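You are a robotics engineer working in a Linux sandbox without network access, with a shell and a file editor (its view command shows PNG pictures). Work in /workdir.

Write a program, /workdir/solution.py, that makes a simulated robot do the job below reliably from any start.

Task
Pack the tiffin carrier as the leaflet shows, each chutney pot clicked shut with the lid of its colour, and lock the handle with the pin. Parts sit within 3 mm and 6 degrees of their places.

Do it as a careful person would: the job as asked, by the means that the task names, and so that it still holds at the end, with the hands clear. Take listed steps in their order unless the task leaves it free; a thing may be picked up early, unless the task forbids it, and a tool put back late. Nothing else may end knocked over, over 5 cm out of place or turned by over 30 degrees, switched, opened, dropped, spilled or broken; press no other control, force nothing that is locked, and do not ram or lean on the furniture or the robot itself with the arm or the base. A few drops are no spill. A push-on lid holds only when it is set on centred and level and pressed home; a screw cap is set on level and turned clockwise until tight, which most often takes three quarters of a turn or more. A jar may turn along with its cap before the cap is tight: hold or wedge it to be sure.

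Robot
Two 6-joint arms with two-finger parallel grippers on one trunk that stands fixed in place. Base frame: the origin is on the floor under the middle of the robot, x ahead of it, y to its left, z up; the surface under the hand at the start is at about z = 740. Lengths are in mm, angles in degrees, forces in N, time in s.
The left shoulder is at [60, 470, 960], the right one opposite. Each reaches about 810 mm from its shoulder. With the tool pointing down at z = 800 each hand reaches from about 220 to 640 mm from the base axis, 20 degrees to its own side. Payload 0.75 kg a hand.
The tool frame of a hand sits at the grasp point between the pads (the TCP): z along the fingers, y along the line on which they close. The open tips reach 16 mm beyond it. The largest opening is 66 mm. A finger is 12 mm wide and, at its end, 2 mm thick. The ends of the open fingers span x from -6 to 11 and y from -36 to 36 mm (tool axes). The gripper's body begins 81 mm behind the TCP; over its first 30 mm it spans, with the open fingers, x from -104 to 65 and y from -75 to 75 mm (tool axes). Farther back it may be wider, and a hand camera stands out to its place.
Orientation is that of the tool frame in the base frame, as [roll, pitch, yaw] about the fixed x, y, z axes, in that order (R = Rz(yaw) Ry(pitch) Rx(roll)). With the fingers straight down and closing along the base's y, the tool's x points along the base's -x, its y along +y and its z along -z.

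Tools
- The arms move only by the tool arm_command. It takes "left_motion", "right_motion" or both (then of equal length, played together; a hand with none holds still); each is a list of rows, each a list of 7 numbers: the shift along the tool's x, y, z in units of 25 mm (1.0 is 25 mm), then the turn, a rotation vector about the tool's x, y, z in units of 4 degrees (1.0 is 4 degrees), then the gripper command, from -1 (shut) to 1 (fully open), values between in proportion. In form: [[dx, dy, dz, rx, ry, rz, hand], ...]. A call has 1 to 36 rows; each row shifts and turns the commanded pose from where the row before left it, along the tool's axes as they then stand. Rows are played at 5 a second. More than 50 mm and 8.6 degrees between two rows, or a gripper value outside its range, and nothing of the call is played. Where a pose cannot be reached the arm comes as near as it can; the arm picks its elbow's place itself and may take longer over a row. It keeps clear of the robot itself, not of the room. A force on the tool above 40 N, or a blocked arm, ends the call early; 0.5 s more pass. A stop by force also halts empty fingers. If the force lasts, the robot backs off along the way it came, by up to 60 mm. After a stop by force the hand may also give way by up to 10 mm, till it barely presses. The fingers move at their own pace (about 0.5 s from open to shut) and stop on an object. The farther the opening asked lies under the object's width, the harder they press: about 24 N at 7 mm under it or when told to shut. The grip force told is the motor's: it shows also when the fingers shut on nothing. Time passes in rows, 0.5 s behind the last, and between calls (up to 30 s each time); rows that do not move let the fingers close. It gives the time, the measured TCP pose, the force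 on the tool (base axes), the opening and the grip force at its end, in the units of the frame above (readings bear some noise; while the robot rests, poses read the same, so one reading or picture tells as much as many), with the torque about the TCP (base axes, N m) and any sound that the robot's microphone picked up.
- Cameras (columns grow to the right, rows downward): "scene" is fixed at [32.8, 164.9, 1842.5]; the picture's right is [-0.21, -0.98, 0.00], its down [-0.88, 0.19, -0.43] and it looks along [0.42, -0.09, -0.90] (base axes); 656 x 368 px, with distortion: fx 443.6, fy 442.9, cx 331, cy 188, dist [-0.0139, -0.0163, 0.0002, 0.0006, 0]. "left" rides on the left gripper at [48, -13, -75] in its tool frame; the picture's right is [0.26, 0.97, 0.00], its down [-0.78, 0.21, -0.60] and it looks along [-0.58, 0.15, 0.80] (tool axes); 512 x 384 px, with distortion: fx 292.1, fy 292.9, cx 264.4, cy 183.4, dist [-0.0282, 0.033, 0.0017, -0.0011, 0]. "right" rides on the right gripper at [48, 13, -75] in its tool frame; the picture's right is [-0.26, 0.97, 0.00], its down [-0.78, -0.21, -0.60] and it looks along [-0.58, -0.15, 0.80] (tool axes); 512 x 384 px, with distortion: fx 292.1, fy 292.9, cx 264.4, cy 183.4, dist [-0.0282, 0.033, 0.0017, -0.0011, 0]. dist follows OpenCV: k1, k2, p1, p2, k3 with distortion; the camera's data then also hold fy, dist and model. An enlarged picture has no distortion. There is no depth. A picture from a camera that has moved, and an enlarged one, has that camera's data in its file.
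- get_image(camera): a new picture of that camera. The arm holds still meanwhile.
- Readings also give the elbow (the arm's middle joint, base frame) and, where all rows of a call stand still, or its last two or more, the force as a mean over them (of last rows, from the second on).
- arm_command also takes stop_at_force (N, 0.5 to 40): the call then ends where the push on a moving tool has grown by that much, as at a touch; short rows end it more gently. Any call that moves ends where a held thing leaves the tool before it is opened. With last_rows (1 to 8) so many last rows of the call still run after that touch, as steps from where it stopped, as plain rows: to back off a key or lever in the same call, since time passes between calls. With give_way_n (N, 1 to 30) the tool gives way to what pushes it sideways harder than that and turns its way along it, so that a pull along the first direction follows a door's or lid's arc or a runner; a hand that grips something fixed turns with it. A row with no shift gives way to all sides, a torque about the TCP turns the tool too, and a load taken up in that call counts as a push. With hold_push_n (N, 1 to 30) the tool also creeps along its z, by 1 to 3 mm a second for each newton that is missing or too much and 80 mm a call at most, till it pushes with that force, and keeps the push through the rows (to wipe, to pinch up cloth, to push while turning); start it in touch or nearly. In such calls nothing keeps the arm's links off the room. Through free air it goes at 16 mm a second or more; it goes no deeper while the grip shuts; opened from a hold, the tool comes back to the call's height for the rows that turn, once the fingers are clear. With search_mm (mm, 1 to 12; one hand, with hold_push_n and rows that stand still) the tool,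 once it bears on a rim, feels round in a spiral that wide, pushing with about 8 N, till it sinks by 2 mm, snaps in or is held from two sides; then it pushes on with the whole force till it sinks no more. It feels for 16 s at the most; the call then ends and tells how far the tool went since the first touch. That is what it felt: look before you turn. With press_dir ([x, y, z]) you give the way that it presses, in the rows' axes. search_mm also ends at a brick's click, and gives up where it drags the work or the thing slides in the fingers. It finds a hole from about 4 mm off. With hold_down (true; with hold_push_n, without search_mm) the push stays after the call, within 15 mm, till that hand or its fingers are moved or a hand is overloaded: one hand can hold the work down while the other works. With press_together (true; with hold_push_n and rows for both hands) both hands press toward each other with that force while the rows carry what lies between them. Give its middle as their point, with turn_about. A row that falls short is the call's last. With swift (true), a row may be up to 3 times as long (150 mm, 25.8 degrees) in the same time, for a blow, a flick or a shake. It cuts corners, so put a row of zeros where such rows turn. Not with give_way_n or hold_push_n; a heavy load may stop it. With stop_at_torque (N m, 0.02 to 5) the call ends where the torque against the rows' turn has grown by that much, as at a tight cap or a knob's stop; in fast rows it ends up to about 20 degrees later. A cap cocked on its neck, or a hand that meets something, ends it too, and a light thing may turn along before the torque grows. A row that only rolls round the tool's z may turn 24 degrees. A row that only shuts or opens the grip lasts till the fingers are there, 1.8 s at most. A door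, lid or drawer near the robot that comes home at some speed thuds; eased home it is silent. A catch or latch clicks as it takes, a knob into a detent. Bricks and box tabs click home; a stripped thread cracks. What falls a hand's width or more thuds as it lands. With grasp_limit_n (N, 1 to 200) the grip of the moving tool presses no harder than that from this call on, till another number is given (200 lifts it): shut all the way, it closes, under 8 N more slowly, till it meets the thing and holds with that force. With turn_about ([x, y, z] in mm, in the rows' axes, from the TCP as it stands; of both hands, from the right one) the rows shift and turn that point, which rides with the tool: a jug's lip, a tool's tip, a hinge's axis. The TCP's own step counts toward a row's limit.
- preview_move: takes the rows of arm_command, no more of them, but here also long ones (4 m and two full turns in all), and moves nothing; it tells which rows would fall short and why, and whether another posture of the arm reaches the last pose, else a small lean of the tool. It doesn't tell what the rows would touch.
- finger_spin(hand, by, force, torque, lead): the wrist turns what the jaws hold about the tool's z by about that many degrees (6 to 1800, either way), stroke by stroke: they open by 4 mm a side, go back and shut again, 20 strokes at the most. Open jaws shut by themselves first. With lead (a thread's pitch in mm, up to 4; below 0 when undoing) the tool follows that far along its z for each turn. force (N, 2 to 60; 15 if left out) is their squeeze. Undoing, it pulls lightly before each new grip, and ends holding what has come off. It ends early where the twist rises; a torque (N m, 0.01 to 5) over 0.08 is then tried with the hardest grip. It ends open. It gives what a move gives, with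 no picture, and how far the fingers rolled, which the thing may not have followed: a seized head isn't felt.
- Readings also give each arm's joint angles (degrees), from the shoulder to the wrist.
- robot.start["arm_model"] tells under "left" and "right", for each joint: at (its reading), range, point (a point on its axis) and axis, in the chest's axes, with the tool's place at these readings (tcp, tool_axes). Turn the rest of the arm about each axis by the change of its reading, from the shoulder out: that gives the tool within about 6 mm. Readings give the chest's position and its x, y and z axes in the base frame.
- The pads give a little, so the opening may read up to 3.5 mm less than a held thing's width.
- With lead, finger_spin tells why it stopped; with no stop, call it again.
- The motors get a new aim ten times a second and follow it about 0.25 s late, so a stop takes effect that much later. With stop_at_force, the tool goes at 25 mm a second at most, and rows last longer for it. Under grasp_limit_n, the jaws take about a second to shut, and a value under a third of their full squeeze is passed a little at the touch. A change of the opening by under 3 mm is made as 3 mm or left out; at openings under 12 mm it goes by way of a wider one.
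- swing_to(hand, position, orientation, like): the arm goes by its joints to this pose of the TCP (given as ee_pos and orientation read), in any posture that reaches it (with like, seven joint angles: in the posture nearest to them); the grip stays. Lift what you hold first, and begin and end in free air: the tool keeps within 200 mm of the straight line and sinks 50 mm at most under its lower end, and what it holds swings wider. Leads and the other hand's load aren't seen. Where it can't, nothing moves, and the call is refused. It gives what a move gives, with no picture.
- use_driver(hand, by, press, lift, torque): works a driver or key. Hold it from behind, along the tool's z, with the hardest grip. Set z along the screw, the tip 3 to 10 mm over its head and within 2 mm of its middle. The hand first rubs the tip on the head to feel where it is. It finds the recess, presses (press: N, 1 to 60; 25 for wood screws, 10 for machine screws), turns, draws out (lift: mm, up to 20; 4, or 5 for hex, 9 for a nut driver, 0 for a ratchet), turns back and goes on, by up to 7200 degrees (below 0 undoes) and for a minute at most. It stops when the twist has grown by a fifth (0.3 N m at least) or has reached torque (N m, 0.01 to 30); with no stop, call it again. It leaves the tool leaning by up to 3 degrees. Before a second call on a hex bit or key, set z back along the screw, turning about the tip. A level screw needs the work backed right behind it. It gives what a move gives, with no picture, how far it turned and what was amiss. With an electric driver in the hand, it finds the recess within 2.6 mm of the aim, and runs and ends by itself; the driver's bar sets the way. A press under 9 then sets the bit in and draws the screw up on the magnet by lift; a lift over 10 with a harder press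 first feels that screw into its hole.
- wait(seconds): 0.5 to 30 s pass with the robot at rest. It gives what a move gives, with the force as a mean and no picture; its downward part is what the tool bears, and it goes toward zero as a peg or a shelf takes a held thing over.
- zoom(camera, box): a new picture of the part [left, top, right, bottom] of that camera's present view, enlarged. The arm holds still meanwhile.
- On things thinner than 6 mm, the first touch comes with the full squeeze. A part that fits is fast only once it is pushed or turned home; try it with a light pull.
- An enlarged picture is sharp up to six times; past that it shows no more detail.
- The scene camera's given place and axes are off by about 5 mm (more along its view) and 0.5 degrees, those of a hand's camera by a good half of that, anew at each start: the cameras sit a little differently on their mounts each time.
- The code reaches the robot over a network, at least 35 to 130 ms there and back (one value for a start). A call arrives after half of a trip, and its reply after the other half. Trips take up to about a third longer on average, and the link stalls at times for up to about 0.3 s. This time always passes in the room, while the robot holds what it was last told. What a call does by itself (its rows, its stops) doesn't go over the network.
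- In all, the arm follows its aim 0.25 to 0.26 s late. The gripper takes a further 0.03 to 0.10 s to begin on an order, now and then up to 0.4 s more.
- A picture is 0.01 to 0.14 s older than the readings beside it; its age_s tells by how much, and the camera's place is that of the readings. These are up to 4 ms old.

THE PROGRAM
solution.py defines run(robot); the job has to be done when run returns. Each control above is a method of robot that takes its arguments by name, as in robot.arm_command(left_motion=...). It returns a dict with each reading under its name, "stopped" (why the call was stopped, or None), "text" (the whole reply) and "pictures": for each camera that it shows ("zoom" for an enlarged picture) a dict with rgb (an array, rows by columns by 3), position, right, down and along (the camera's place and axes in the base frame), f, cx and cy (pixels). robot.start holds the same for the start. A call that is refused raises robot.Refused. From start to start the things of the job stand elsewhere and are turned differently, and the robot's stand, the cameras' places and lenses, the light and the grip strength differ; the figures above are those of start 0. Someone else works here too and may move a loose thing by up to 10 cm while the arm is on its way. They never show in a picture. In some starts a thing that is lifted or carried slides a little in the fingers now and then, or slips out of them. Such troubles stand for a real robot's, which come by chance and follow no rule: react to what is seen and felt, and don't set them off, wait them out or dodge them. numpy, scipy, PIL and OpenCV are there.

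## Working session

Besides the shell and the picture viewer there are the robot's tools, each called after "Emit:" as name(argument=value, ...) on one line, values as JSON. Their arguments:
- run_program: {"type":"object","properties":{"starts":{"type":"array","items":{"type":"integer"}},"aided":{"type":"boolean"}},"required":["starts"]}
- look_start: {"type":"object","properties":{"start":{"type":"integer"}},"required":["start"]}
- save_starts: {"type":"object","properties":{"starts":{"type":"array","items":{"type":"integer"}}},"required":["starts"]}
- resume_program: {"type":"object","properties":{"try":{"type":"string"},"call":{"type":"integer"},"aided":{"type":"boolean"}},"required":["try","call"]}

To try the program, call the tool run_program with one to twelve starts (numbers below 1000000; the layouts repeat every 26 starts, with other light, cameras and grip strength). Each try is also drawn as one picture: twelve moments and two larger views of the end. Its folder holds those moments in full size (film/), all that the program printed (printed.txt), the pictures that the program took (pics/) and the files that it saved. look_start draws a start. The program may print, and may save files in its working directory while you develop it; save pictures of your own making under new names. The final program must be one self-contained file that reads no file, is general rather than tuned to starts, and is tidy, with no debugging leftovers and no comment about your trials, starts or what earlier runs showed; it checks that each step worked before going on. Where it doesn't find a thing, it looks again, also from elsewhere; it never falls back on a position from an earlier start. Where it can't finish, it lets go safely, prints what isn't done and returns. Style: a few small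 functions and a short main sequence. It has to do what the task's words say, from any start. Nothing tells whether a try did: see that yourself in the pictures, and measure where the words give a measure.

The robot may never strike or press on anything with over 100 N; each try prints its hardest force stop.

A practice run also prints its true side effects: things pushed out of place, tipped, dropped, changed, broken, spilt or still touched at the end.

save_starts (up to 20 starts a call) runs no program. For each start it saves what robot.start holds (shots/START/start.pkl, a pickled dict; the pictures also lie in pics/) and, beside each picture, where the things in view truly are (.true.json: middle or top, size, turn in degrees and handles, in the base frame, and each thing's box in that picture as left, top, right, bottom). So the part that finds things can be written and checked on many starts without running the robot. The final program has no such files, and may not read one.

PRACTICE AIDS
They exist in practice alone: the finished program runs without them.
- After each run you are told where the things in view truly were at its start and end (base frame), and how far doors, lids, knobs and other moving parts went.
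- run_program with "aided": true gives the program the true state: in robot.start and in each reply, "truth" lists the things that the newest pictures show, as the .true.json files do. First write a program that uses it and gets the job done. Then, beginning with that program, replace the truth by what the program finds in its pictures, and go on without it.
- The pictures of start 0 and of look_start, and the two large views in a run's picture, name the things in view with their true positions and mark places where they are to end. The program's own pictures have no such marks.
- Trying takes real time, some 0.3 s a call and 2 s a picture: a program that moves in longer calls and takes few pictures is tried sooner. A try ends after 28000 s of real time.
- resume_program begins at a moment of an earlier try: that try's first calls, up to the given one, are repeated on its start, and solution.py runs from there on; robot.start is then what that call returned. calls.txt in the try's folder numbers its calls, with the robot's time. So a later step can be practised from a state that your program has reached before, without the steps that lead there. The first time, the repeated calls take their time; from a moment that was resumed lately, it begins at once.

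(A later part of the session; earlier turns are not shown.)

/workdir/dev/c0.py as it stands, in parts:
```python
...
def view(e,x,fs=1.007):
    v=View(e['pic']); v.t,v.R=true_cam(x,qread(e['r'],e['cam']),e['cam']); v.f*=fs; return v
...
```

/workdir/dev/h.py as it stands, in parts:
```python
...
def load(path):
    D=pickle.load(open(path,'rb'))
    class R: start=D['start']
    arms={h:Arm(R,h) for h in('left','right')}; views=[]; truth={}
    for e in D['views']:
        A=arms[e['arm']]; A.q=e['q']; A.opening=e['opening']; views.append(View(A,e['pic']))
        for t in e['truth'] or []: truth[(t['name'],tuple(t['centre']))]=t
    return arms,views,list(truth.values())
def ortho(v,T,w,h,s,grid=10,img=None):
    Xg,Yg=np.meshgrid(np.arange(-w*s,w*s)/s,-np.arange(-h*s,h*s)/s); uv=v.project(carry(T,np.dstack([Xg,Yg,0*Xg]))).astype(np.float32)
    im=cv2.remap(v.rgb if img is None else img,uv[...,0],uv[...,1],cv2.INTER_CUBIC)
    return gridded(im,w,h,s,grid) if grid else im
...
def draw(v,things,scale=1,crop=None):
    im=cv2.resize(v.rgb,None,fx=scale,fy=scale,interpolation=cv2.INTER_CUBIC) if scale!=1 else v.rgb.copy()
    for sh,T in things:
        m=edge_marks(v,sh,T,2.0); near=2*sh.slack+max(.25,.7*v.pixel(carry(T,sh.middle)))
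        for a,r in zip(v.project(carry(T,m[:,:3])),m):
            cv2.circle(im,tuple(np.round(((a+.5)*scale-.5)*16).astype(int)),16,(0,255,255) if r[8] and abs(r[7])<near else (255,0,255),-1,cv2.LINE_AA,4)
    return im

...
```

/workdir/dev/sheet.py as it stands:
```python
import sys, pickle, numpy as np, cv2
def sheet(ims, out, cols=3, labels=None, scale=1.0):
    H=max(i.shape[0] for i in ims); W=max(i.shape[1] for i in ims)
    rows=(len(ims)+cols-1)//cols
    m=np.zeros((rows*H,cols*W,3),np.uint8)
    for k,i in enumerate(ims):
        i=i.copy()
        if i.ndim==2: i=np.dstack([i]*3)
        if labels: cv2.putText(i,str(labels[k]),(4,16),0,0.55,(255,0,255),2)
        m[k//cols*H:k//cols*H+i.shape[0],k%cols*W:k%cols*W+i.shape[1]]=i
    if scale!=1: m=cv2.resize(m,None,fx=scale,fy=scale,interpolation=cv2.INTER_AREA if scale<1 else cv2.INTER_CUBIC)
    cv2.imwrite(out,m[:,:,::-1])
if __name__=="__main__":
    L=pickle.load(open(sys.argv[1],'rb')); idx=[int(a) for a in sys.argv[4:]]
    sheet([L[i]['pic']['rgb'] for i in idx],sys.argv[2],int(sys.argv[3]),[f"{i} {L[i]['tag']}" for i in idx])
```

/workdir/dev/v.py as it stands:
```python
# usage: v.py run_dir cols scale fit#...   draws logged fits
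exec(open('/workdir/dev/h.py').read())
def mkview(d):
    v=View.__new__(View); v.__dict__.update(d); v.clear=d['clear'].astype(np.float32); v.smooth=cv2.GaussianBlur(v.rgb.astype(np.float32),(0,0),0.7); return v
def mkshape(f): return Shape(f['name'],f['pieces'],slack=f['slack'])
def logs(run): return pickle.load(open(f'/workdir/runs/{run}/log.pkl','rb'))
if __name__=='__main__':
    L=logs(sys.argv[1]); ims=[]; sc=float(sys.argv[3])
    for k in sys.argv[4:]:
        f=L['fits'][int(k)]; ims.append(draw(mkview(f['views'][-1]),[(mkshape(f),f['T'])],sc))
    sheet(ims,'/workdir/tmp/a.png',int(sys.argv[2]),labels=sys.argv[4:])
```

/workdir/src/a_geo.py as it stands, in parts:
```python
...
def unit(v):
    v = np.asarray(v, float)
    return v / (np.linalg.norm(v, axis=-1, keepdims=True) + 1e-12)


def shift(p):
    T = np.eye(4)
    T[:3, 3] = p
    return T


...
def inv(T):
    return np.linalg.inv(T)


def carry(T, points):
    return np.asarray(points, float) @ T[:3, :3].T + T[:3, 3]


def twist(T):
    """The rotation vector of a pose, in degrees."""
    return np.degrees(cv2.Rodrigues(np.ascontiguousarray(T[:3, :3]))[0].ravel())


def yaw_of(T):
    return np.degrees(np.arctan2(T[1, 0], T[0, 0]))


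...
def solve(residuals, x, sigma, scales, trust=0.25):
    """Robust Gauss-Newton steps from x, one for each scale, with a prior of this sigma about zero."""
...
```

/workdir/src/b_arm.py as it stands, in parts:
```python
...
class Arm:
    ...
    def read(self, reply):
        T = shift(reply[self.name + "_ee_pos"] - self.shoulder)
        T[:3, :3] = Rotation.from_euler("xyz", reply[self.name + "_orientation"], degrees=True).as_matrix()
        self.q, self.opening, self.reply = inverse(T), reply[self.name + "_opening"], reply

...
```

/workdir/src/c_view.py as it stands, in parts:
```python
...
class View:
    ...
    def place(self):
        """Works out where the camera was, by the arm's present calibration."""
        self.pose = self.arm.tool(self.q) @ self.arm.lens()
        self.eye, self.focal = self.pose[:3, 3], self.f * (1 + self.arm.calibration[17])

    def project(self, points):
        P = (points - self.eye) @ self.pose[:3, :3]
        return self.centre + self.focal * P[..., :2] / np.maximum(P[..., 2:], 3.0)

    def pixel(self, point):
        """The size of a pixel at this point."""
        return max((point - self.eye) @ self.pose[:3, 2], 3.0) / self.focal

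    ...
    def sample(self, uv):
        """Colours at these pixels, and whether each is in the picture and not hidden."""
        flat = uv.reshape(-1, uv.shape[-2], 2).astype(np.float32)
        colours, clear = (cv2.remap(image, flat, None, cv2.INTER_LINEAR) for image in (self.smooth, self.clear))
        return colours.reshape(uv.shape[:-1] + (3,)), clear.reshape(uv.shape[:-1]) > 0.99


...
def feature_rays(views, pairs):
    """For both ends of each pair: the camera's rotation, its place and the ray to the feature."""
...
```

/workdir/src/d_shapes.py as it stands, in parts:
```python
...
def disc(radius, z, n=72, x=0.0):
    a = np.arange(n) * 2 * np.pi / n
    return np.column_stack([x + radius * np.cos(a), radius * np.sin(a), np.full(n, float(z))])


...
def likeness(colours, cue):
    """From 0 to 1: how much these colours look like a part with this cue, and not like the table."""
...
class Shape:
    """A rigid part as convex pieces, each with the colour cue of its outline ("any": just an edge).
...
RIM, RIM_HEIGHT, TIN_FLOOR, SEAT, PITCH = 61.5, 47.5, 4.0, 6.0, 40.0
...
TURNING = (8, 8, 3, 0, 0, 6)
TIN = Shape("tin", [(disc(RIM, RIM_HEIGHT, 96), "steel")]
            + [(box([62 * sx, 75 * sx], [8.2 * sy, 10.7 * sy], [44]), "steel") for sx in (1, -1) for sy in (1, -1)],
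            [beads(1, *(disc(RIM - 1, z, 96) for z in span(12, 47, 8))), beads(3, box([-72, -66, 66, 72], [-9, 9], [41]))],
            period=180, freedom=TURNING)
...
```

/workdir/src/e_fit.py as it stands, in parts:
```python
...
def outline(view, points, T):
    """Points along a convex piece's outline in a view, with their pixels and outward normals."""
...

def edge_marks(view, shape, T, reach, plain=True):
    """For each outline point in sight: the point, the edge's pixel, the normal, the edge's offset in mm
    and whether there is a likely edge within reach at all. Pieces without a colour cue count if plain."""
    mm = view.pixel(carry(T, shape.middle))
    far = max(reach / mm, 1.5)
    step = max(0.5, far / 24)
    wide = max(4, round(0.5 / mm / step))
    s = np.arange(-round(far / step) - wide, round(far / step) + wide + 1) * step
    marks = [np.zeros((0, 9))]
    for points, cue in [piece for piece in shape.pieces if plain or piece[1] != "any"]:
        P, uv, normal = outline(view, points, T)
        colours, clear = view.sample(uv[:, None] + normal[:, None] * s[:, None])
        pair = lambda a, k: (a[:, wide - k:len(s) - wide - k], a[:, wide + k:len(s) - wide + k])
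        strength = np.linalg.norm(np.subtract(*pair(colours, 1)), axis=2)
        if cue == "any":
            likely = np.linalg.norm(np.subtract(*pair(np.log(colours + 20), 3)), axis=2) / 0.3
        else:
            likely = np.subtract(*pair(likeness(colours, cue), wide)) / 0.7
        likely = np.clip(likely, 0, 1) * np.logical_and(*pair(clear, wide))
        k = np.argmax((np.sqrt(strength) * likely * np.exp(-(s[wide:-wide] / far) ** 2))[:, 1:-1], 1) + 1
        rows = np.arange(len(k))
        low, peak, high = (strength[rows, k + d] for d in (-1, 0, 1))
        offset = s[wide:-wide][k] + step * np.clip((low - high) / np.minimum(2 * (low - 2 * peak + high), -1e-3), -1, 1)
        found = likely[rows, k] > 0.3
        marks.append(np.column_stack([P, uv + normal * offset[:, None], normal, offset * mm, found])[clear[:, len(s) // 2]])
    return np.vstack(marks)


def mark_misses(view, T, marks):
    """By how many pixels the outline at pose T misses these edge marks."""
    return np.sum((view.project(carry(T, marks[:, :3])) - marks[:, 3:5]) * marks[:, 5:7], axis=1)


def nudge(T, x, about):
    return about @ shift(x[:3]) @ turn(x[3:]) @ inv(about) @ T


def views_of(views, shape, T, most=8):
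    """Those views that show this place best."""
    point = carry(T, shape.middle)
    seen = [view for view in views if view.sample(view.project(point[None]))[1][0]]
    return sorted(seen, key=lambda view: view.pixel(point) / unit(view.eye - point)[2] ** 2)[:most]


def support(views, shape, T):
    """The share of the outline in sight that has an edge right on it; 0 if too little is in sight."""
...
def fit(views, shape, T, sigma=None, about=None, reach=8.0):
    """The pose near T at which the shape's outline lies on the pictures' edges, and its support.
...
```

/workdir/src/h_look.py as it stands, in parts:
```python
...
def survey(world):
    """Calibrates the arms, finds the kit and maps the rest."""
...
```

View /workdir/tmp/a.png

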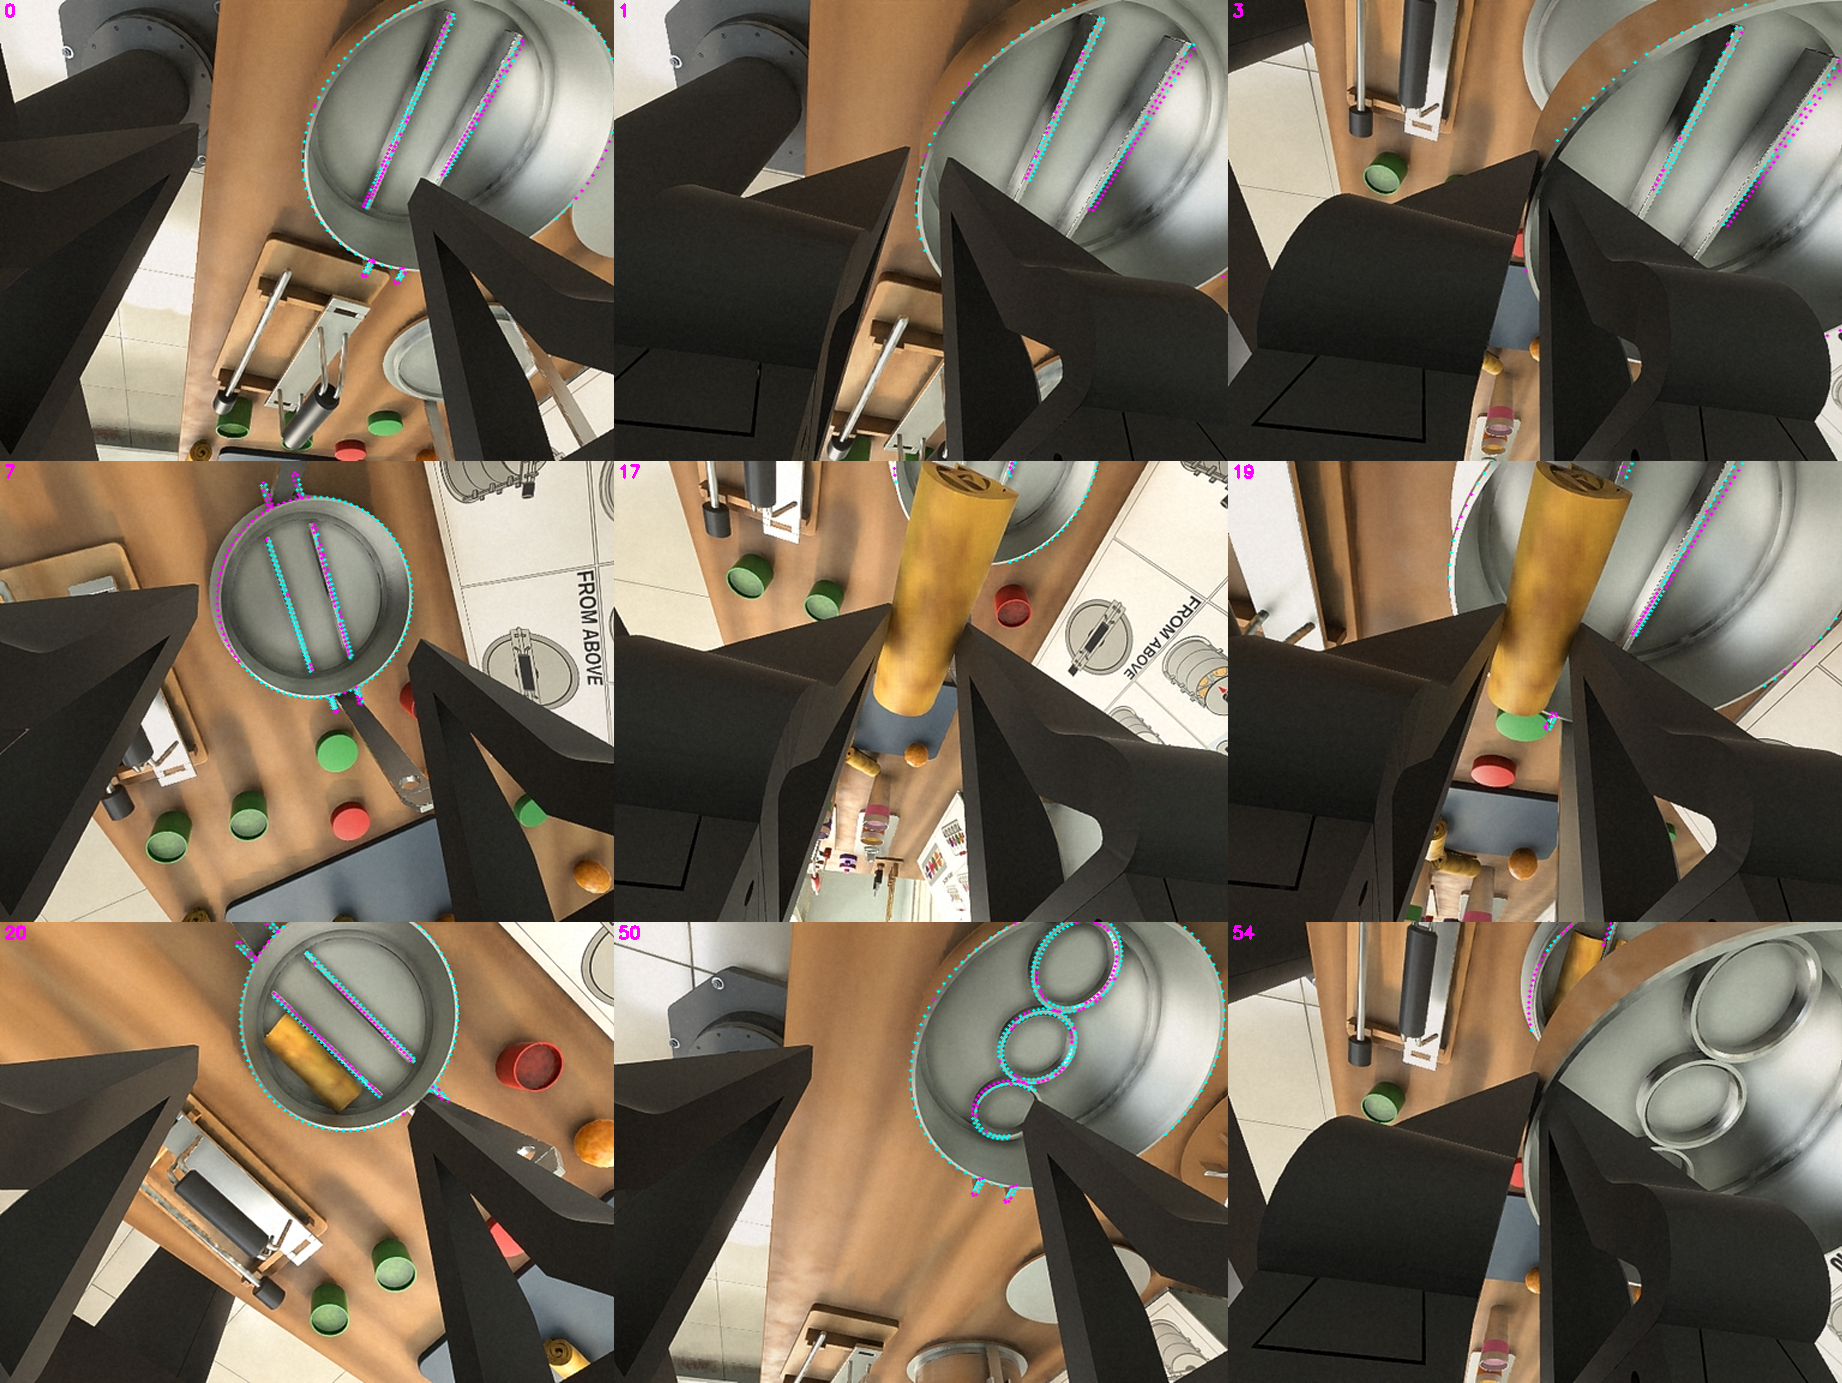

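```bash
cd /workdir && export OMP_NUM_THREADS=1 && python3 - <<'E'
import json,glob
seen={}
for f in glob.glob('shots/*/pics/*.true.json')+glob.glob('shots/*/*.true.json'):
    d=json.load(open(f))
    L=d if isinstance(d,list) else d.get('things',d)
    for t in L:
        seen.setdefault(t['name'],[]).append(t)
for k,v in seen.items():
    if any(a in k for a in('tin','tiffin','pot','lid','roll','laddoo','handle','pin')): print(k,len(v),{tuple(t['size']) for t in v}, {kk:vv for kk,vv in v[0].items() if kk not in('name','size','box')})
E
cat > dev/t19.py <<'E'
exec(open('/workdir/dev/v.py').read().split("if __name__")[0])
L=logs(sys.argv[1]); z=float(sys.argv[2]); s=float(sys.argv[3]); ims=[]
for k in sys.argv[4:]:
    f=L['fits'][int(k)]; v=mkview(f['views'][-1]); T=f['T']
    if f['name']=='stack': T=T@shift(Z*SEAT)
    ims.append(ortho(v,T@shift(Z*z),82,68,s,10))
sheet(ims,'/workdir/tmp/a.png',2,labels=sys.argv[4:])
E
python3 dev/t19.py 016_start2 47.5 5 0 7 20 50
```

```text
tiffin carrier 39 {(144.0, 144.0, 174.0)} {'centre': [481.0, 177.0, 827.0], 'yaw': -88.0, 'tilt': 0, 'foot_top_z': [740.0, 914.0]}
ribbed tin 39 {(150.0, 123.0, 48.0)} {'centre': [364.0, 365.0, 764.0], 'yaw': -90.0, 'tilt': 0, 'foot_top_z': [740.0, 788.0]}
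three well tin 39 {(150.0, 123.0, 48.0)} {'centre': [335.0, 547.0, 764.0], 'yaw': -94.0, 'tilt': 0, 'foot_top_z': [740.0, 788.0]}
quartered tin 39 {(150.0, 123.0, 48.0)} {'centre': [540.0, 536.0, 764.0], 'yaw': 35.0, 'tilt': 0, 'foot_top_z': [740.0, 788.0]}
cheela roll 117 {(69.0, 26.0, 25.0)} {'centre': [552.0, -40.0, 753.0], 'yaw': -109.0, 'tilt': 0, 'foot_top_z': [740.0, 765.0]}
laddoo 156 {(34.0, 34.0, 33.0)} {'centre': [332.0, -280.0, 756.0], 'yaw': 40.0, 'tilt': 0, 'foot_top_z': [740.0, 773.0]}
green chutney pot 78 {(32.0, 32.0, 27.0)} {'centre': [413.0, 55.0, 753.0], 'yaw': 3.0, 'tilt': 0, 'foot_top_z': [740.0, 767.0]}
red chutney pot 39 {(32.0, 32.0, 27.0)} {'centre': [478.0, 56.0, 753.0], 'yaw': 98.0, 'tilt': 0, 'foot_top_z': [740.0, 767.0]}
tiffin lid 39 {(124.0, 124.0, 19.0)} {'centre': [507.0, 354.0, 749.0], 'yaw': -87.0, 'tilt': 0, 'foot_top_z': [740.0, 759.0]}
carrying handle 39 {(156.0, 28.0, 53.0)} {'centre': [339.0, 157.0, 786.0], 'yaw': -92.0, 'tilt': 0, 'foot_top_z': [760.0, 813.0]}
```

View /workdir/tmp/a.png

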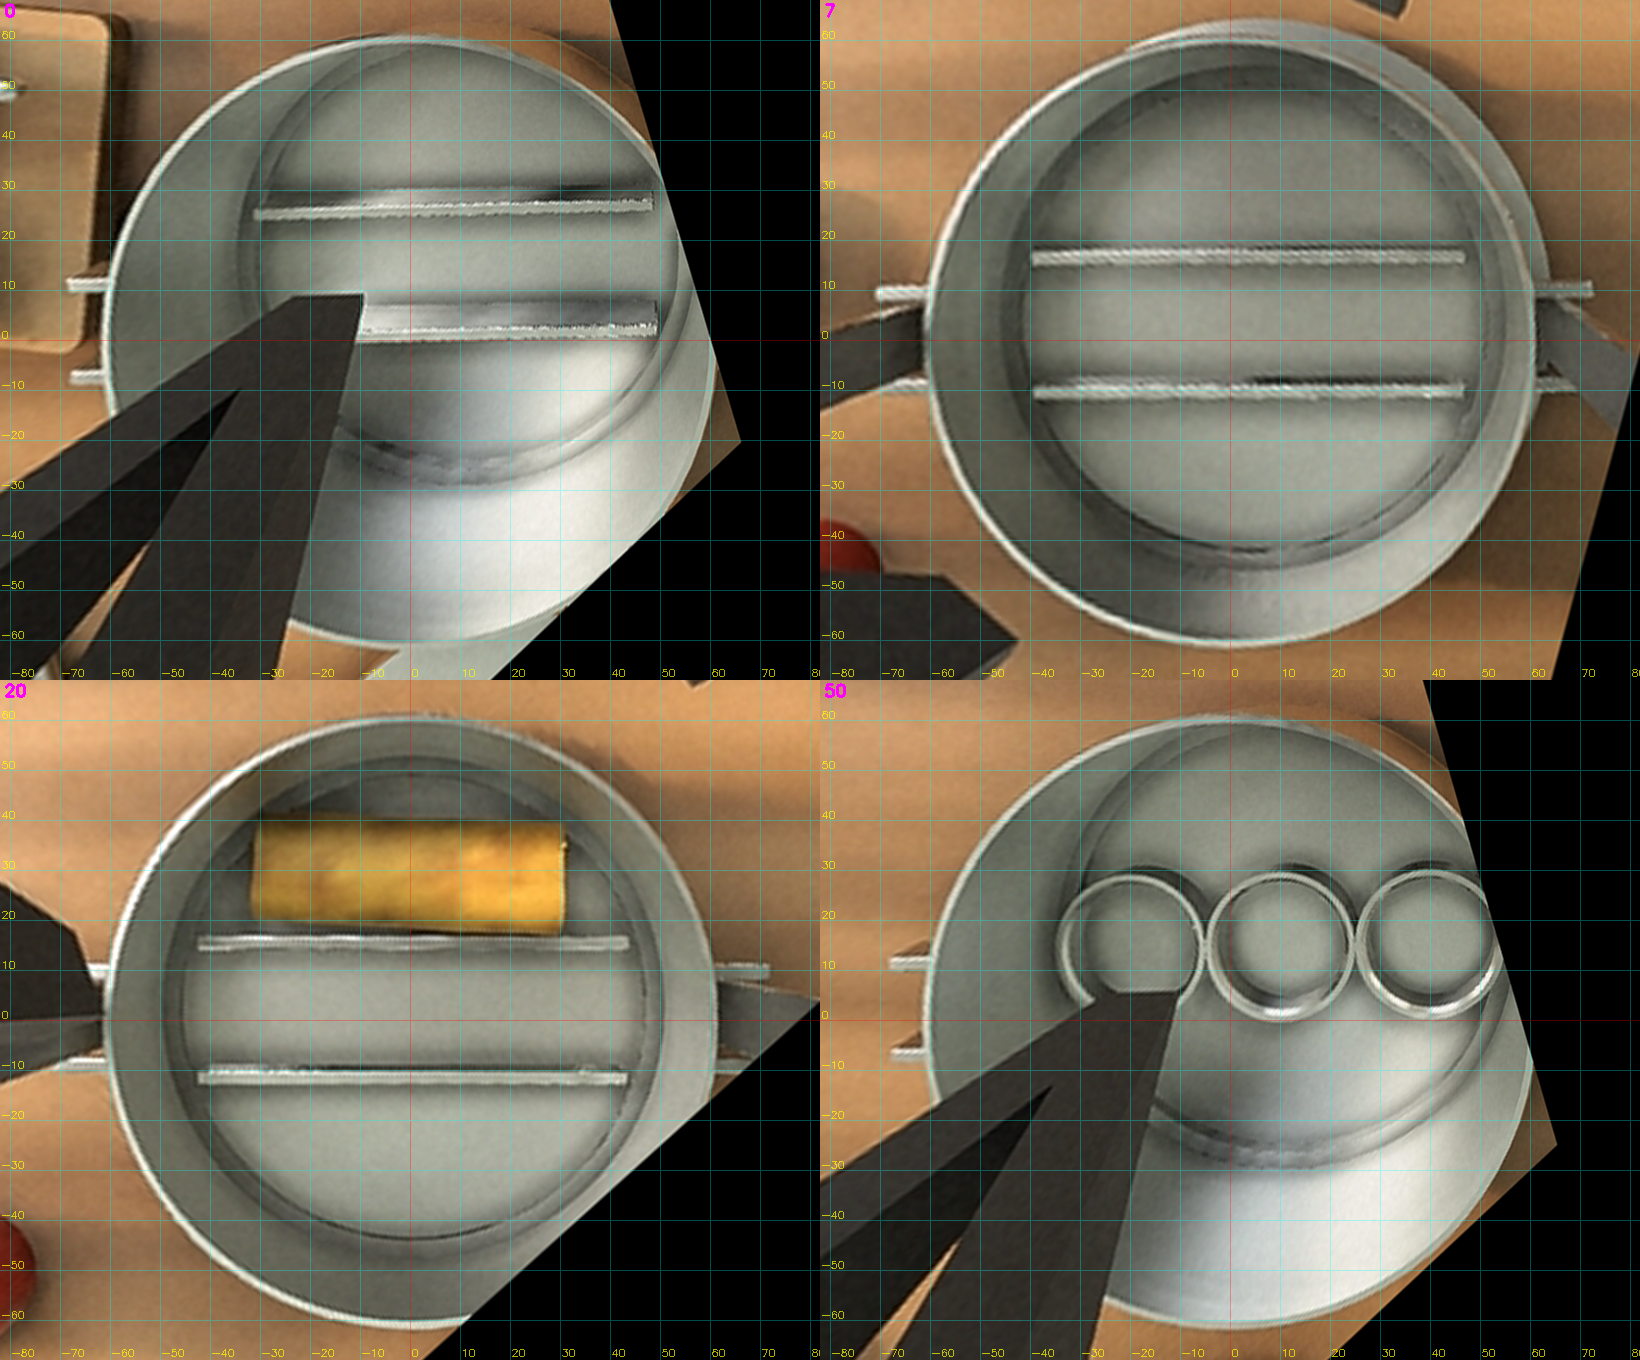

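```bash
cd /workdir && export OMP_NUM_THREADS=1 && cat > dev/t20.py <<'E'
# polar unwrapping of the rim for several fits
exec(open('/workdir/dev/v.py').read().split("if __name__")[0])
ims=[];lab=[]
for run in ('016_start2','016_start1','016_start5'):
    L=logs(run)
    for k,f in enumerate(L['fits']):
        if not('tin' in f['name'] or f['name']=='stack') or f['share']<0.5: continue
        v=mkview(f['views'][-1]); T=f['T']
        if f['name']=='stack': T=T@shift(Z*SEAT)
        a=np.linspace(0,2*np.pi,760); r=np.arange(66,54,-1/5)
        P=np.dstack([r[:,None]*np.cos(a),r[:,None]*np.sin(a),np.full((len(r),len(a)),47.5)])
        uv=v.project(carry(T,P)).astype(np.float32)
        im=cv2.remap(v.rgb,uv[...,0],uv[...,1],cv2.INTER_CUBIC)
        im[int((66-61.5)*5),::8]=(255,0,0); im[int((66-59.5)*5),::8]=(0,0,255); im[-1]=255
        ims.append(im); lab.append(f'{run[-1]}:{k} {v.pixel(T[:3,3]+Z*47):.2f}')
sheet(ims[:32],'/workdir/tmp/a.png',2,labels=lab)
E
python3 dev/t20.py
```

```text
(no output)
```

View /workdir/tmp/a.png

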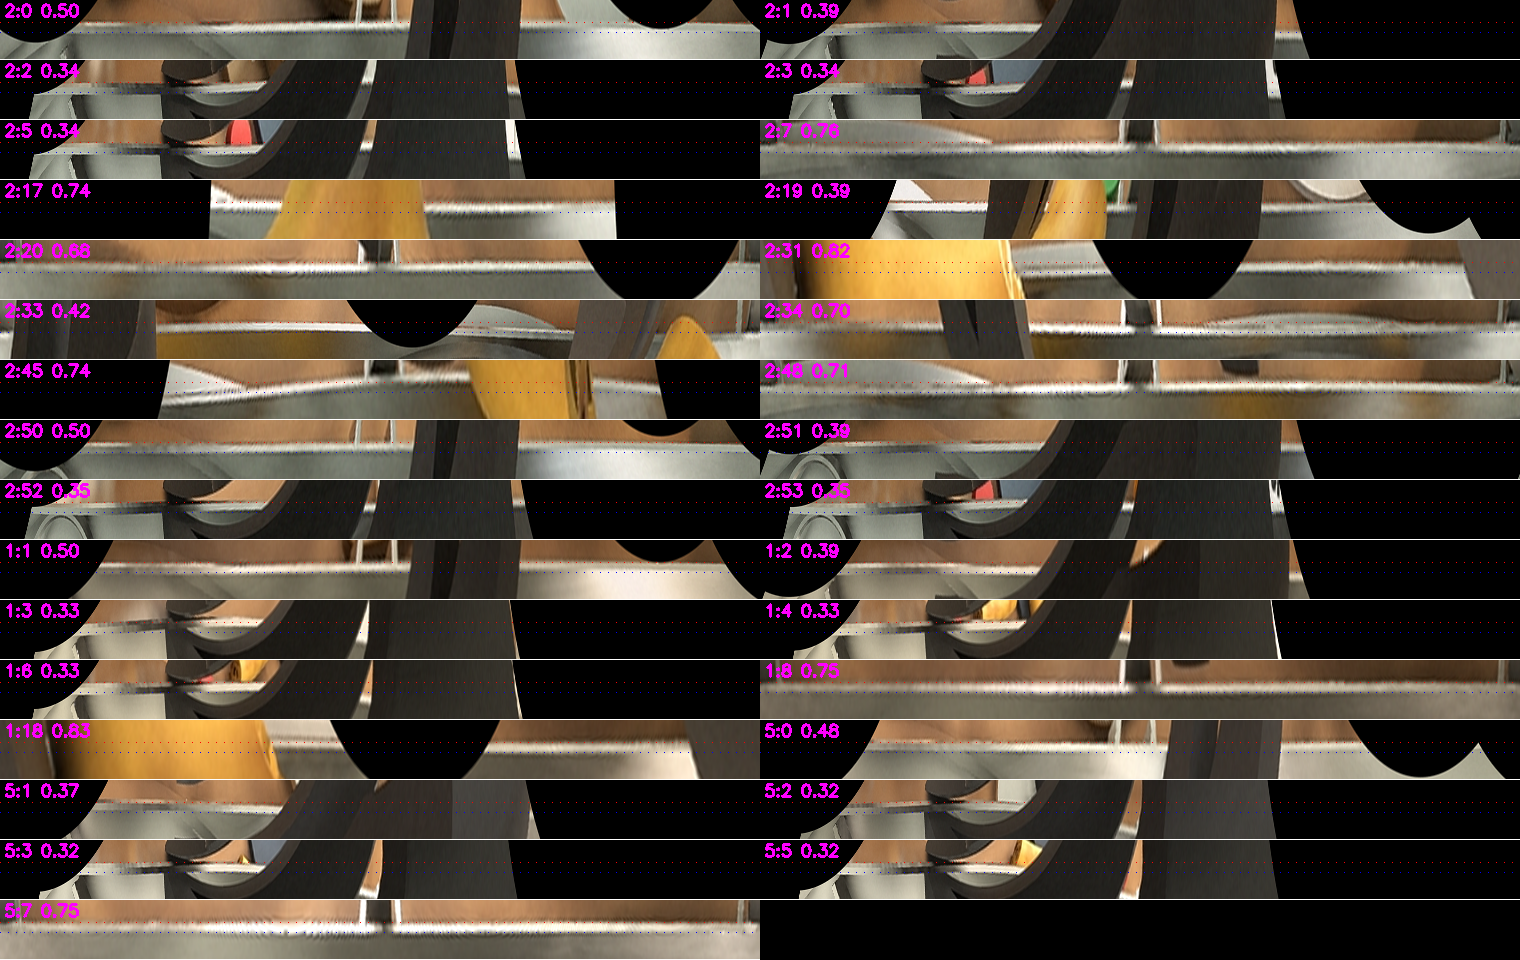

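```bash
cd /workdir && export OMP_NUM_THREADS=1 && cp -r src bak/v2 && cat dev/ed.py | head -20 && python3 - <<'E'
s=open('src/e_fit.py').read()
a=s.index('def edge_marks'); b=s.index('def mark_misses')
new='''def edge_profiles(view, points, cue, T, s, wide):
    """Across a convex piece's outline, at these offsets: how strong an edge is, and how like the piece's own."""
    P, uv, normal = outline(view, points, T)
    at = lambda d: view.sample(uv[:, None] + normal[:, None] * (s + d)[:, None])
    (within, clear_within), (beyond, clear_beyond) = at(-wide), at(wide)
    if cue == "any":
        likely = np.linalg.norm(np.log(within + 20) - np.log(beyond + 20), axis=2) / 0.3
    else:
        likely = (likeness(within, cue) - likeness(beyond, cue)) / 0.7
    return P, uv, normal, np.linalg.norm(at(0.5)[0] - at(-0.5)[0], axis=2), likely * clear_within * clear_beyond


def ridge_profiles(view, points, width, T, s):
    """The same across a bright level strip of this width, such as the top of a steel rim."""
    ahead = unit(np.gradient(points, axis=0))
    uv, on, beside = (view.project(carry(T, points + d)) for d in (0, ahead, np.cross(Z, ahead) * width / 2))
    normal = unit(on - uv)[:, ::-1] * [1, -1]
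    half = np.maximum(abs(np.sum((beside - uv) * normal, 1, keepdims=True)), 1.0)
    samples = [view.sample(uv[:, None] + normal[:, None] * (s + side * (half + d))[..., None]) for d in (-0.8, 0.8) for side in (1, -1)]
    white = np.log([np.minimum(colours[..., 1], colours[..., 2]) + 20 for colours, _ in samples])
    strength = np.sqrt(np.maximum(white[:2] - white[2:], 0).prod(0))
    return points, uv, normal, strength, strength / 0.1 * samples[2][1] * samples[3][1]


def edge_marks(view, shape, T, reach, plain=True):
    """For each outline point in sight: the point, the edge's pixel, the normal, the edge's offset in mm
    and whether there is a likely edge within reach at all. Pieces without a colour cue count if plain."""
    mm = view.pixel(carry(T, shape.middle))
    far = max(reach / mm, 1.5)
    step = max(0.5, far / 24)
    s = np.arange(-round(far / step), round(far / step) + 1) * step
    marks = [np.zeros((0, 9))]
    for points, cue in [piece for piece in shape.pieces if plain or piece[1] != "any"]:
        if isinstance(cue, str):
            P, uv, normal, strength, likely = edge_profiles(view, points, cue, T, s, 1.5 if cue == "any" else max(2, 0.5 / mm))
        else:
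            P, uv, normal, strength, likely = ridge_profiles(view, points, cue, T, s)
        likely = np.clip(likely, 0, 1)
        k = np.argmax((np.sqrt(strength) * likely * np.exp(-(s / far) ** 2))[:, 1:-1], 1) + 1
        rows = np.arange(len(k))
        low, peak, high = (strength[rows, k + d] for d in (-1, 0, 1))
        offset = s[k] + step * np.clip((low - high) / np.minimum(2 * (low - 2 * peak + high), -1e-3), -1, 1)
        found = likely[rows, k] > 0.3
        marks.append(np.column_stack([P, uv + normal * offset[:, None], normal, offset * mm, found])[view.sample(uv)[1]])
    return np.vstack(marks)


'''
open('src/e_fit.py','w').write(s[:a]+new+s[b:])
E
cat > dev/t21.py <<'E'
# joint fit of tin dimensions with ridge marks
exec(open('/workdir/dev/v.py').read().split("if __name__")[0])
def seg(a,b,step=3): return np.linspace(a,b,int(np.linalg.norm(np.subtract(b,a))/step)+2)
names='rimw lugy lugz riby ribz wellr wellz wellx crossz'.split()
def model(p,kind):
    rimw,lugy,lugz,riby,ribz,wellr,wellz,wellx,crossz=p
    P=[(disc(61.5-rimw/2,47.5,128),rimw)]+[(np.linspace([64*sx,lugy*sy,lugz],[73*sx,lugy*sy,lugz],6),2.4) for sx in(1,-1) for sy in(1,-1)]
    if kind==0: P+=[(np.linspace([-46,riby*s,ribz],[46,riby*s,ribz],32),2.4) for s in(1,-1)]
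    if kind==1: P+=[(disc(wellr,wellz,36,x),1.8) for x in(-wellx,0,wellx)]
    if kind==2: P+=[(np.linspace(-55*d,55*d,36)+Z*crossz,2.4) for d in (X,Y)]
    return Shape('t',P,period=180,freedom=TURNING)
def data():
    D=[]
    for run in ('016_start2','016_start1','016_start5'):
        L=logs(run)
        for k,f in enumerate(L['fits']):
            if not('tin' in f['name'] or f['name']=='stack'): continue
            v=mkview(f['views'][-1]); T=f['T0']
            if f['name']=='stack': T=T@shift(Z*SEAT)
            D.append((f'{run[-1]}:{k}',v,T,1 if 'three' in f['name'] else 0,f))
    return D
if __name__=='__main__':
    p=np.array([1.8,9.4,42,15.5,15,18,11,38,25.])
    D=[d for d in data() if d[4]['about'] is None and d[1].clear.mean()>0.55]
    poses=[]
    for n,v,T,kind,f in D:
        sh=model(p,kind); rim=Shape('r',sh.pieces[:5]); T1,share=fit([v],rim,T,[3,3,3,0,0,3],reach=6); poses.append(T1)
        print(n,round(share,2),(T1-T)[:3,3],twist(inv(T)@T1)[2].round(1))
    for it in range(5):
        reach=[3,2,1.5,1,1][it]
        obs=[]
        for (n,v,T,kind,f),T1 in zip(D,poses):
            sh=model(p,kind); o=[]
            for pts,w in sh.pieces:
                one=Shape('x',[(pts,w)]); one.middle=sh.middle; m=edge_marks(v,one,T1,reach); m=m[m[:,8]>0]
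                idx=[np.abs(pts-r[:3]).sum(1).argmin() for r in m]; o.append((idx,m))
            obs.append(o)
        def res(x):
            out=[]; M=[model(p+x[:9],k) for k in range(2)]
            for j,((n,v,T,kind,f),T1,o) in enumerate(zip(D,poses,obs)):
                T2=nudge(T1,x[9+6*j:15+6*j],T1)
                for (pts,w),(idx,m) in zip(M[kind].pieces,o):
                    if len(idx): mm=m.copy(); mm[:,:3]=pts[idx]; out.append(mark_misses(v,T2,mm))
            return np.concatenate(out)
        sig=np.r_[0,np.full(8,2.),np.tile([3,3,3,.3,.3,3],len(D))]
        x=solve(res,np.zeros(len(sig)),sig,[1,.6]); p=p+x[:9]; poses=[nudge(T1,x[9+6*j:15+6*j],T1) for j,T1 in enumerate(poses)]
        print(dict(zip(names,p.round(2).tolist())),np.median(abs(res(x))).round(2))
    for (n,v,T,kind,f),T1 in zip(D,poses): print(n,f['name'],T1[:3,3],round(yaw_of(T1),1),twist(T1)[:2].round(1),round(support([v],model(p,kind),T1),2))
    sheet([draw(d[1],[(model(p,d[3]),T1)],1.2) for d,T1 in list(zip(D,poses))[:9]],'/workdir/tmp/a.png',3,labels=[d[0] for d in D])
E
python3 dev/t21.py
```

```text
import numpy as np, cv2
from scipy.spatial.transform import Rotation as Rot
from scipy.optimize import least_squares
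class View:
    def __init__(s,pic):
        s.rgb=pic["rgb"]; s.f=pic["f"]; s.c=np.array([pic["cx"],pic["cy"]])
        s.t0=np.array(pic["position"],float); M=np.column_stack([pic["right"],pic["down"],pic["along"]])
        u,_,v=np.linalg.svd(M); s.R0=u@v; s.t=s.t0.copy(); s.R=s.R0.copy()
        s.H,s.W=s.rgb.shape[:2]
    def proj(s,P,R=None,t=None):
        R=s.R if R is None else R; t=s.t if t is None else t
        X=(np.asarray(P)-t)@R
        return s.c+s.f*X[...,:2]/np.maximum(X[...,2:],1)
    def ray(s,uv):
        uv=np.asarray(uv,float); d=np.concatenate([(uv-s.c)/s.f,np.ones(uv.shape[:-1]+(1,))],-1)
        return d@s.R.T
    def onz(s,uv,z):
        d=s.ray(uv); return s.t+d*((z-s.t[2])/d[...,2:])
def circle(c,r,z,n=120):
    a=np.arange(n)*2*np.pi/n; d=np.column_stack([np.cos(a),np.sin(a),0*a])
2:0 0.78 [-0.75 -0.79  2.9 ] -1.1
2:7 0.81 [ 0.56 -0.24  2.23] -0.5
2:20 0.92 [-0.33 -0.12  1.05] 2.0
2:34 0.82 [-1.08 -0.3  -0.7 ] 0.1
2:48 0.86 [ 2.49 -0.71 -2.1 ] -0.4
2:50 0.7 [-0.57 -0.11  3.44] -0.9
1:0 0.08 [-0.05  0.89 -1.48] 0.1
1:1 0.73 [-0.35 -0.21 -0.26] 0.2
1:8 0.96 [ 1.69 -0.77  2.84] 0.5
5:0 0.84 [-1.34 -0.76  3.5 ] -0.7
5:7 0.92 [1.21 0.28 2.96] 1.3
{'rimw': 1.8, 'lugy': 9.65, 'lugz': 40.8, 'riby': 15.43, 'ribz': 16.12, 'wellr': 18.04, 'wellz': 11.37, 'wellx': 37.93, 'crossz': 25.0} 0.27
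{'rimw': 1.8, 'lugy': 9.7, 'lugz': 40.31, 'riby': 15.42, 'ribz': 16.33, 'wellr': 18.08, 'wellz': 11.68, 'wellx': 37.96, 'crossz': 25.0} 0.18
{'rimw': 1.8, 'lugy': 9.7, 'lugz': 40.21, 'riby': 15.42, 'ribz': 16.34, 'wellr': 18.1, 'wellz': 11.81, 'wellx': 38.01, 'crossz': 25.0} 0.17
{'rimw': 1.8, 'lugy': 9.7, 'lugz': 40.15, 'riby': 15.42, 'ribz': 16.35, 'wellr': 18.06, 'wellz': 11.76, 'wellx': 38.01, 'crossz': 25.0} 0.16
{'rimw': 1.8, 'lugy': 9.7, 'lugz': 40.16, 'riby': 15.43, 'ribz': 16.36, 'wellr': 18.03, 'wellz': 11.74, 'wellx': 37.99, 'crossz': 25.0} 0.16
2:0 ribbed tin [357.52 261.32 743.02] 89.9 [-0.2  0.3] 0.86
2:7 ribbed tin [486.4   76.99 748.56] 86.9 [0.4 0.4] 0.89
2:20 stack [486.45  76.7  748.58] 86.7 [0.1 0.2] 0.92
2:34 stack [487.13  76.82 748.9 ] 87.0 [0.2 0.3] 0.88
2:48 stack [486.93  76.81 748.91] 86.9 [0.6 0.2] 0.94
2:50 three-well tin [372.31 463.45 743.  ] 92.4 [-0.2  0.5] 0.73
1:0 ribbed tin [365.05 356.43 737.84] 88.5 [-0.  0.] 0.23
1:1 ribbed tin [333.32 356.65 743.16] 89.5 [-0.7  0.1] 0.79
1:8 ribbed tin [513.68 186.5  749.2 ] 88.6 [0.6 0.5] 0.96
5:0 ribbed tin [356.62 325.88 743.23] 179.9 [-0.2 -0.1] 0.85
5:7 ribbed tin [502.75 126.75 749.32] 86.0 [0.5 0.5] 0.95
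```

```bash
cd /workdir && export OMP_NUM_THREADS=1 && cat dev/t11.py && cat > dev/t22.py <<'E'
exec(open('/workdir/dev/t21.py').read().split("if __name__")[0])
def loadall(st):
    arms,V,truth=load(f'/workdir/runs/012_start{st}/survey.pkl'); S=pickle.load(open(f'/workdir/runs/012_start{st}/world.pkl','rb'))
    for a,x in zip(arms.values(),S['cal']): a.calibration=x
    for v in V: v.place()
    P=pickle.load(open(f'/workdir/runs/012_start{st}/cal.pkl','rb'))[1]
    return arms,V,truth,P,[p for p,_ in S['things']]
def tri(V,P):
    (Ra,pa,a),(Rb,pb,b)=feature_rays(V,P); a,b=unit(a),unit(b); d=pb-pa; ab=(a*b).sum(1)
    t=((d*a).sum(1)-ab*(d*b).sum(1))/(1-ab**2); u=(ab*(d*a).sum(1)-(d*b).sum(1))/(1-ab**2)
    A,B=pa+a*t[:,None],pb+b*u[:,None]; ok=(np.linalg.norm(A-B,axis=1)<0.8)&(ab<0.96)
    return ((A+B)/2)[ok]
def table(V,P):
    Q=tri(V,P); Q=Q[(abs(Q[:,2]-741)<5)&(Q[:,0]<720)&(Q[:,0]>230)&(abs(Q[:,1]-120)<600)]
    c=np.array([np.median(Q[:,2]),0,0]); A=np.c_[np.ones(len(Q)),(Q[:,0]-480)/100,(Q[:,1]-150)/100]
    for s in(2,1,.7,.5):
        w=1/(1+((Q[:,2]-A@c)/s)**2); c=np.linalg.lstsq(A*w[:,None],Q[:,2]*w,rcond=None)[0]
    return c,len(Q),np.median(abs(Q[:,2]-A@c))
if __name__=='__main__':
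  for st in (0,1,2,4,5,8,10,11):
    arms,V,truth,P,poses=loadall(st); c,n,e=table(V,P); print(st,'table',c,n,e.round(2))
    zt=lambda T:c@[1,(T[0,3]-480)/100,(T[1,3]-150)/100]
    p=np.array([1.8,9.7,40.2,15.43,16.4,18.05,11.75,38,25.])
    for k in range(3):
        T=poses[1+k]; vs=views_of(V,TIN,T,10); sh=Shape('r',model(p,k).pieces[:1]); T1,share=fit(vs,sh,T,[3,3,3,0,0,0],reach=4)
        M=[(v,m[m[:,8]>0]) for v in vs for m in [edge_marks(v,sh,T1,1.5)]]
        def res(x): 
            S=np.diag([1+x[6]/60.6,1+x[6]/60.6,1,1]); return np.concatenate([mark_misses(v,nudge(T1,x[:6],T1)@S,m) for v,m in M])
        x=solve(res,np.zeros(7),np.array([3,3,3,0,0,0,2.]),[1,.6,.5])
        print('   tin',k,round(share,2),(T1-T)[:2,3],'z',(T1[2,3]-zt(T1)).round(2),'free: z',(T1[2,3]+x[2]-zt(T1)).round(2),'dr',x[6].round(2))
E
python3 dev/t22.py
```

```text
exec(open('/workdir/dev/h.py').read())
for st in map(int,sys.argv[1:]):
    arms,V,truth,P=loadc(st); t=time.time()
    class R: start=pickle.load(open(f'runs/012_start{st}/survey.pkl','rb'))['start']
    w=World(R); w.arms=w.left,w.right=tuple(arms.values())
    calibrate(w.arms,V,lambda _: epipolar_misses(V,P),[3,2,1,.7,.5,.5]); identify(w,V); t1=time.time(); refine(w,V,P); t2=time.time(); map_clutter(w,V)
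    c=[a for a in truth if a['name']=='tiffin carrier'][0]
    print(st,f'{t1-t:.0f} {t2-t1:.0f} {time.time()-t2:.0f}s',[t.name for t in w.things if t.pose is None],len(w.clutter),'yaw',round(yaw_of(w.carrier.pose)-180,1),c['yaw'],' '.join(f'{t.pose[2,3]-740-t.shape.rest:.1f}' for t in w.things if t.pose is not None))
    pickle.dump(state(w),open(f'runs/012_start{st}/world.pkl','wb'))Traceback (most recent call last):
  File "/workdir/dev/t22.py", line 1, in <module>
    exec(open('/workdir/dev/t21.py').read().split("if __name__")[0])
    ~~~~^^^^^^^^^^^^^^^^^^^^^^^^^^^^^^^^^^^^^^^^^^^^^^^^^^^^^^^^^^^^
  File "<string>", line 2
    exec(open('/workdir/dev/v.py').read().split("
                                                ^
SyntaxError: unterminated string literal (detected at line 2)
```

```bash
cd /workdir && export OMP_NUM_THREADS=1 && cat >> dev/h.py <<'E'
def use(name): exec(open(f'/workdir/dev/{name}.py').read().split('\nif __name__')[0],globals())
E
sed -i "s|^exec(open('/workdir/dev/v.py').read().split(\"if __name__\")\[0\])|exec(open('/workdir/dev/h.py').read()); use('v')|" dev/t21.py dev/t20.py dev/t19.py
sed -i "1s|.*|exec(open('/workdir/dev/h.py').read()); use('t21')|" dev/t22.py; python3 dev/t22.py
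```

```text
0 table [741.15  -0.49  -0.05] 87 1.49
   tin 0 0.74 [-0.61 -0.13] z 0.28 free: z 0.36 dr 0.09
   tin 1 0.8 [-0.32 -0.79] z 0.59 free: z 0.47 dr 0.23
   tin 2 0.84 [-0.43 -0.55] z 0.95 free: z 0.98 dr 0.11
1 table [741.04   0.16  -0.04] 87 1.78
   tin 0 0.68 [-0.39 -0.34] z 0.74 free: z 0.76 dr 0.06
   tin 1 0.65 [-0.03 -0.7 ] z 1.65 free: z 1.3 dr 0.36
   tin 2 0.78 [ 0.21 -0.74] z 0.79 free: z 0.39 dr 0.44
2 table [740.74   0.11   0.02] 143 1.26
   tin 0 0.68 [-0.17 -2.03] z 0.98 free: z 0.98 dr 0.26
   tin 1 0.78 [-0.24 -0.69] z 1.25 free: z 1.1 dr 0.46
   tin 2 0.84 [-0.45 -1.01] z 0.58 free: z 0.38 dr 0.48
4 table [742.88  -0.18   0.04] 80 1.84
   tin 0 0.58 [ 0.04 -0.89] z -1.36 free: z -1.39 dr 0.24
   tin 1 0.65 [ 0.44 -0.85] z -1.49 free: z -1.7 dr 0.33
   tin 2 0.73 [ 0.48 -0.79] z -1.48 free: z -1.42 dr 0.41
5 table [741.74   0.    -0.09] 94 1.64
   tin 0 0.68 [-0.8  -0.22] z 0.02 free: z -0.0 dr 0.28
   tin 1 0.72 [-0.09 -0.56] z 0.98 free: z 0.86 dr 0.19
   tin 2 0.76 [-0.25 -0.67] z 0.14 free: z 0.02 dr 0.4
8 table [740.93  -0.23  -0.02] 77 1.38
   tin 0 0.55 [-0.59 -1.49] z 0.14 free: z 0.12 dr 0.13
   tin 1 0.64 [-1.01 -0.84] z 1.02 free: z 0.36 dr 0.39
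   tin 2 0.67 [ 0.14 -1.7 ] z 0.19 free: z -0.06 dr 0.33
10 table [741.61  -0.29   0.11] 115 1.81
   tin 0 0.69 [ 0.09 -1.35] z -0.65 free: z -0.79 dr 0.25
   tin 1 0.77 [ 0.46 -1.09] z -0.72 free: z -0.99 dr 0.44
   tin 2 0.56 [0.08 0.53] z 0.28 free: z 0.19 dr 0.19
11 table [740.44   0.23   0.  ] 93 1.37
   tin 0 0.72 [ 0.26 -0.1 ] z 0.33 free: z 0.22 dr 0.25
   tin 1 0.83 [ 0.25 -0.3 ] z 0.89 free: z 0.75 dr 0.12
   tin 2 0.67 [ 0.86 -0.28] z -0.57 free: z -0.66 dr 0.36
```

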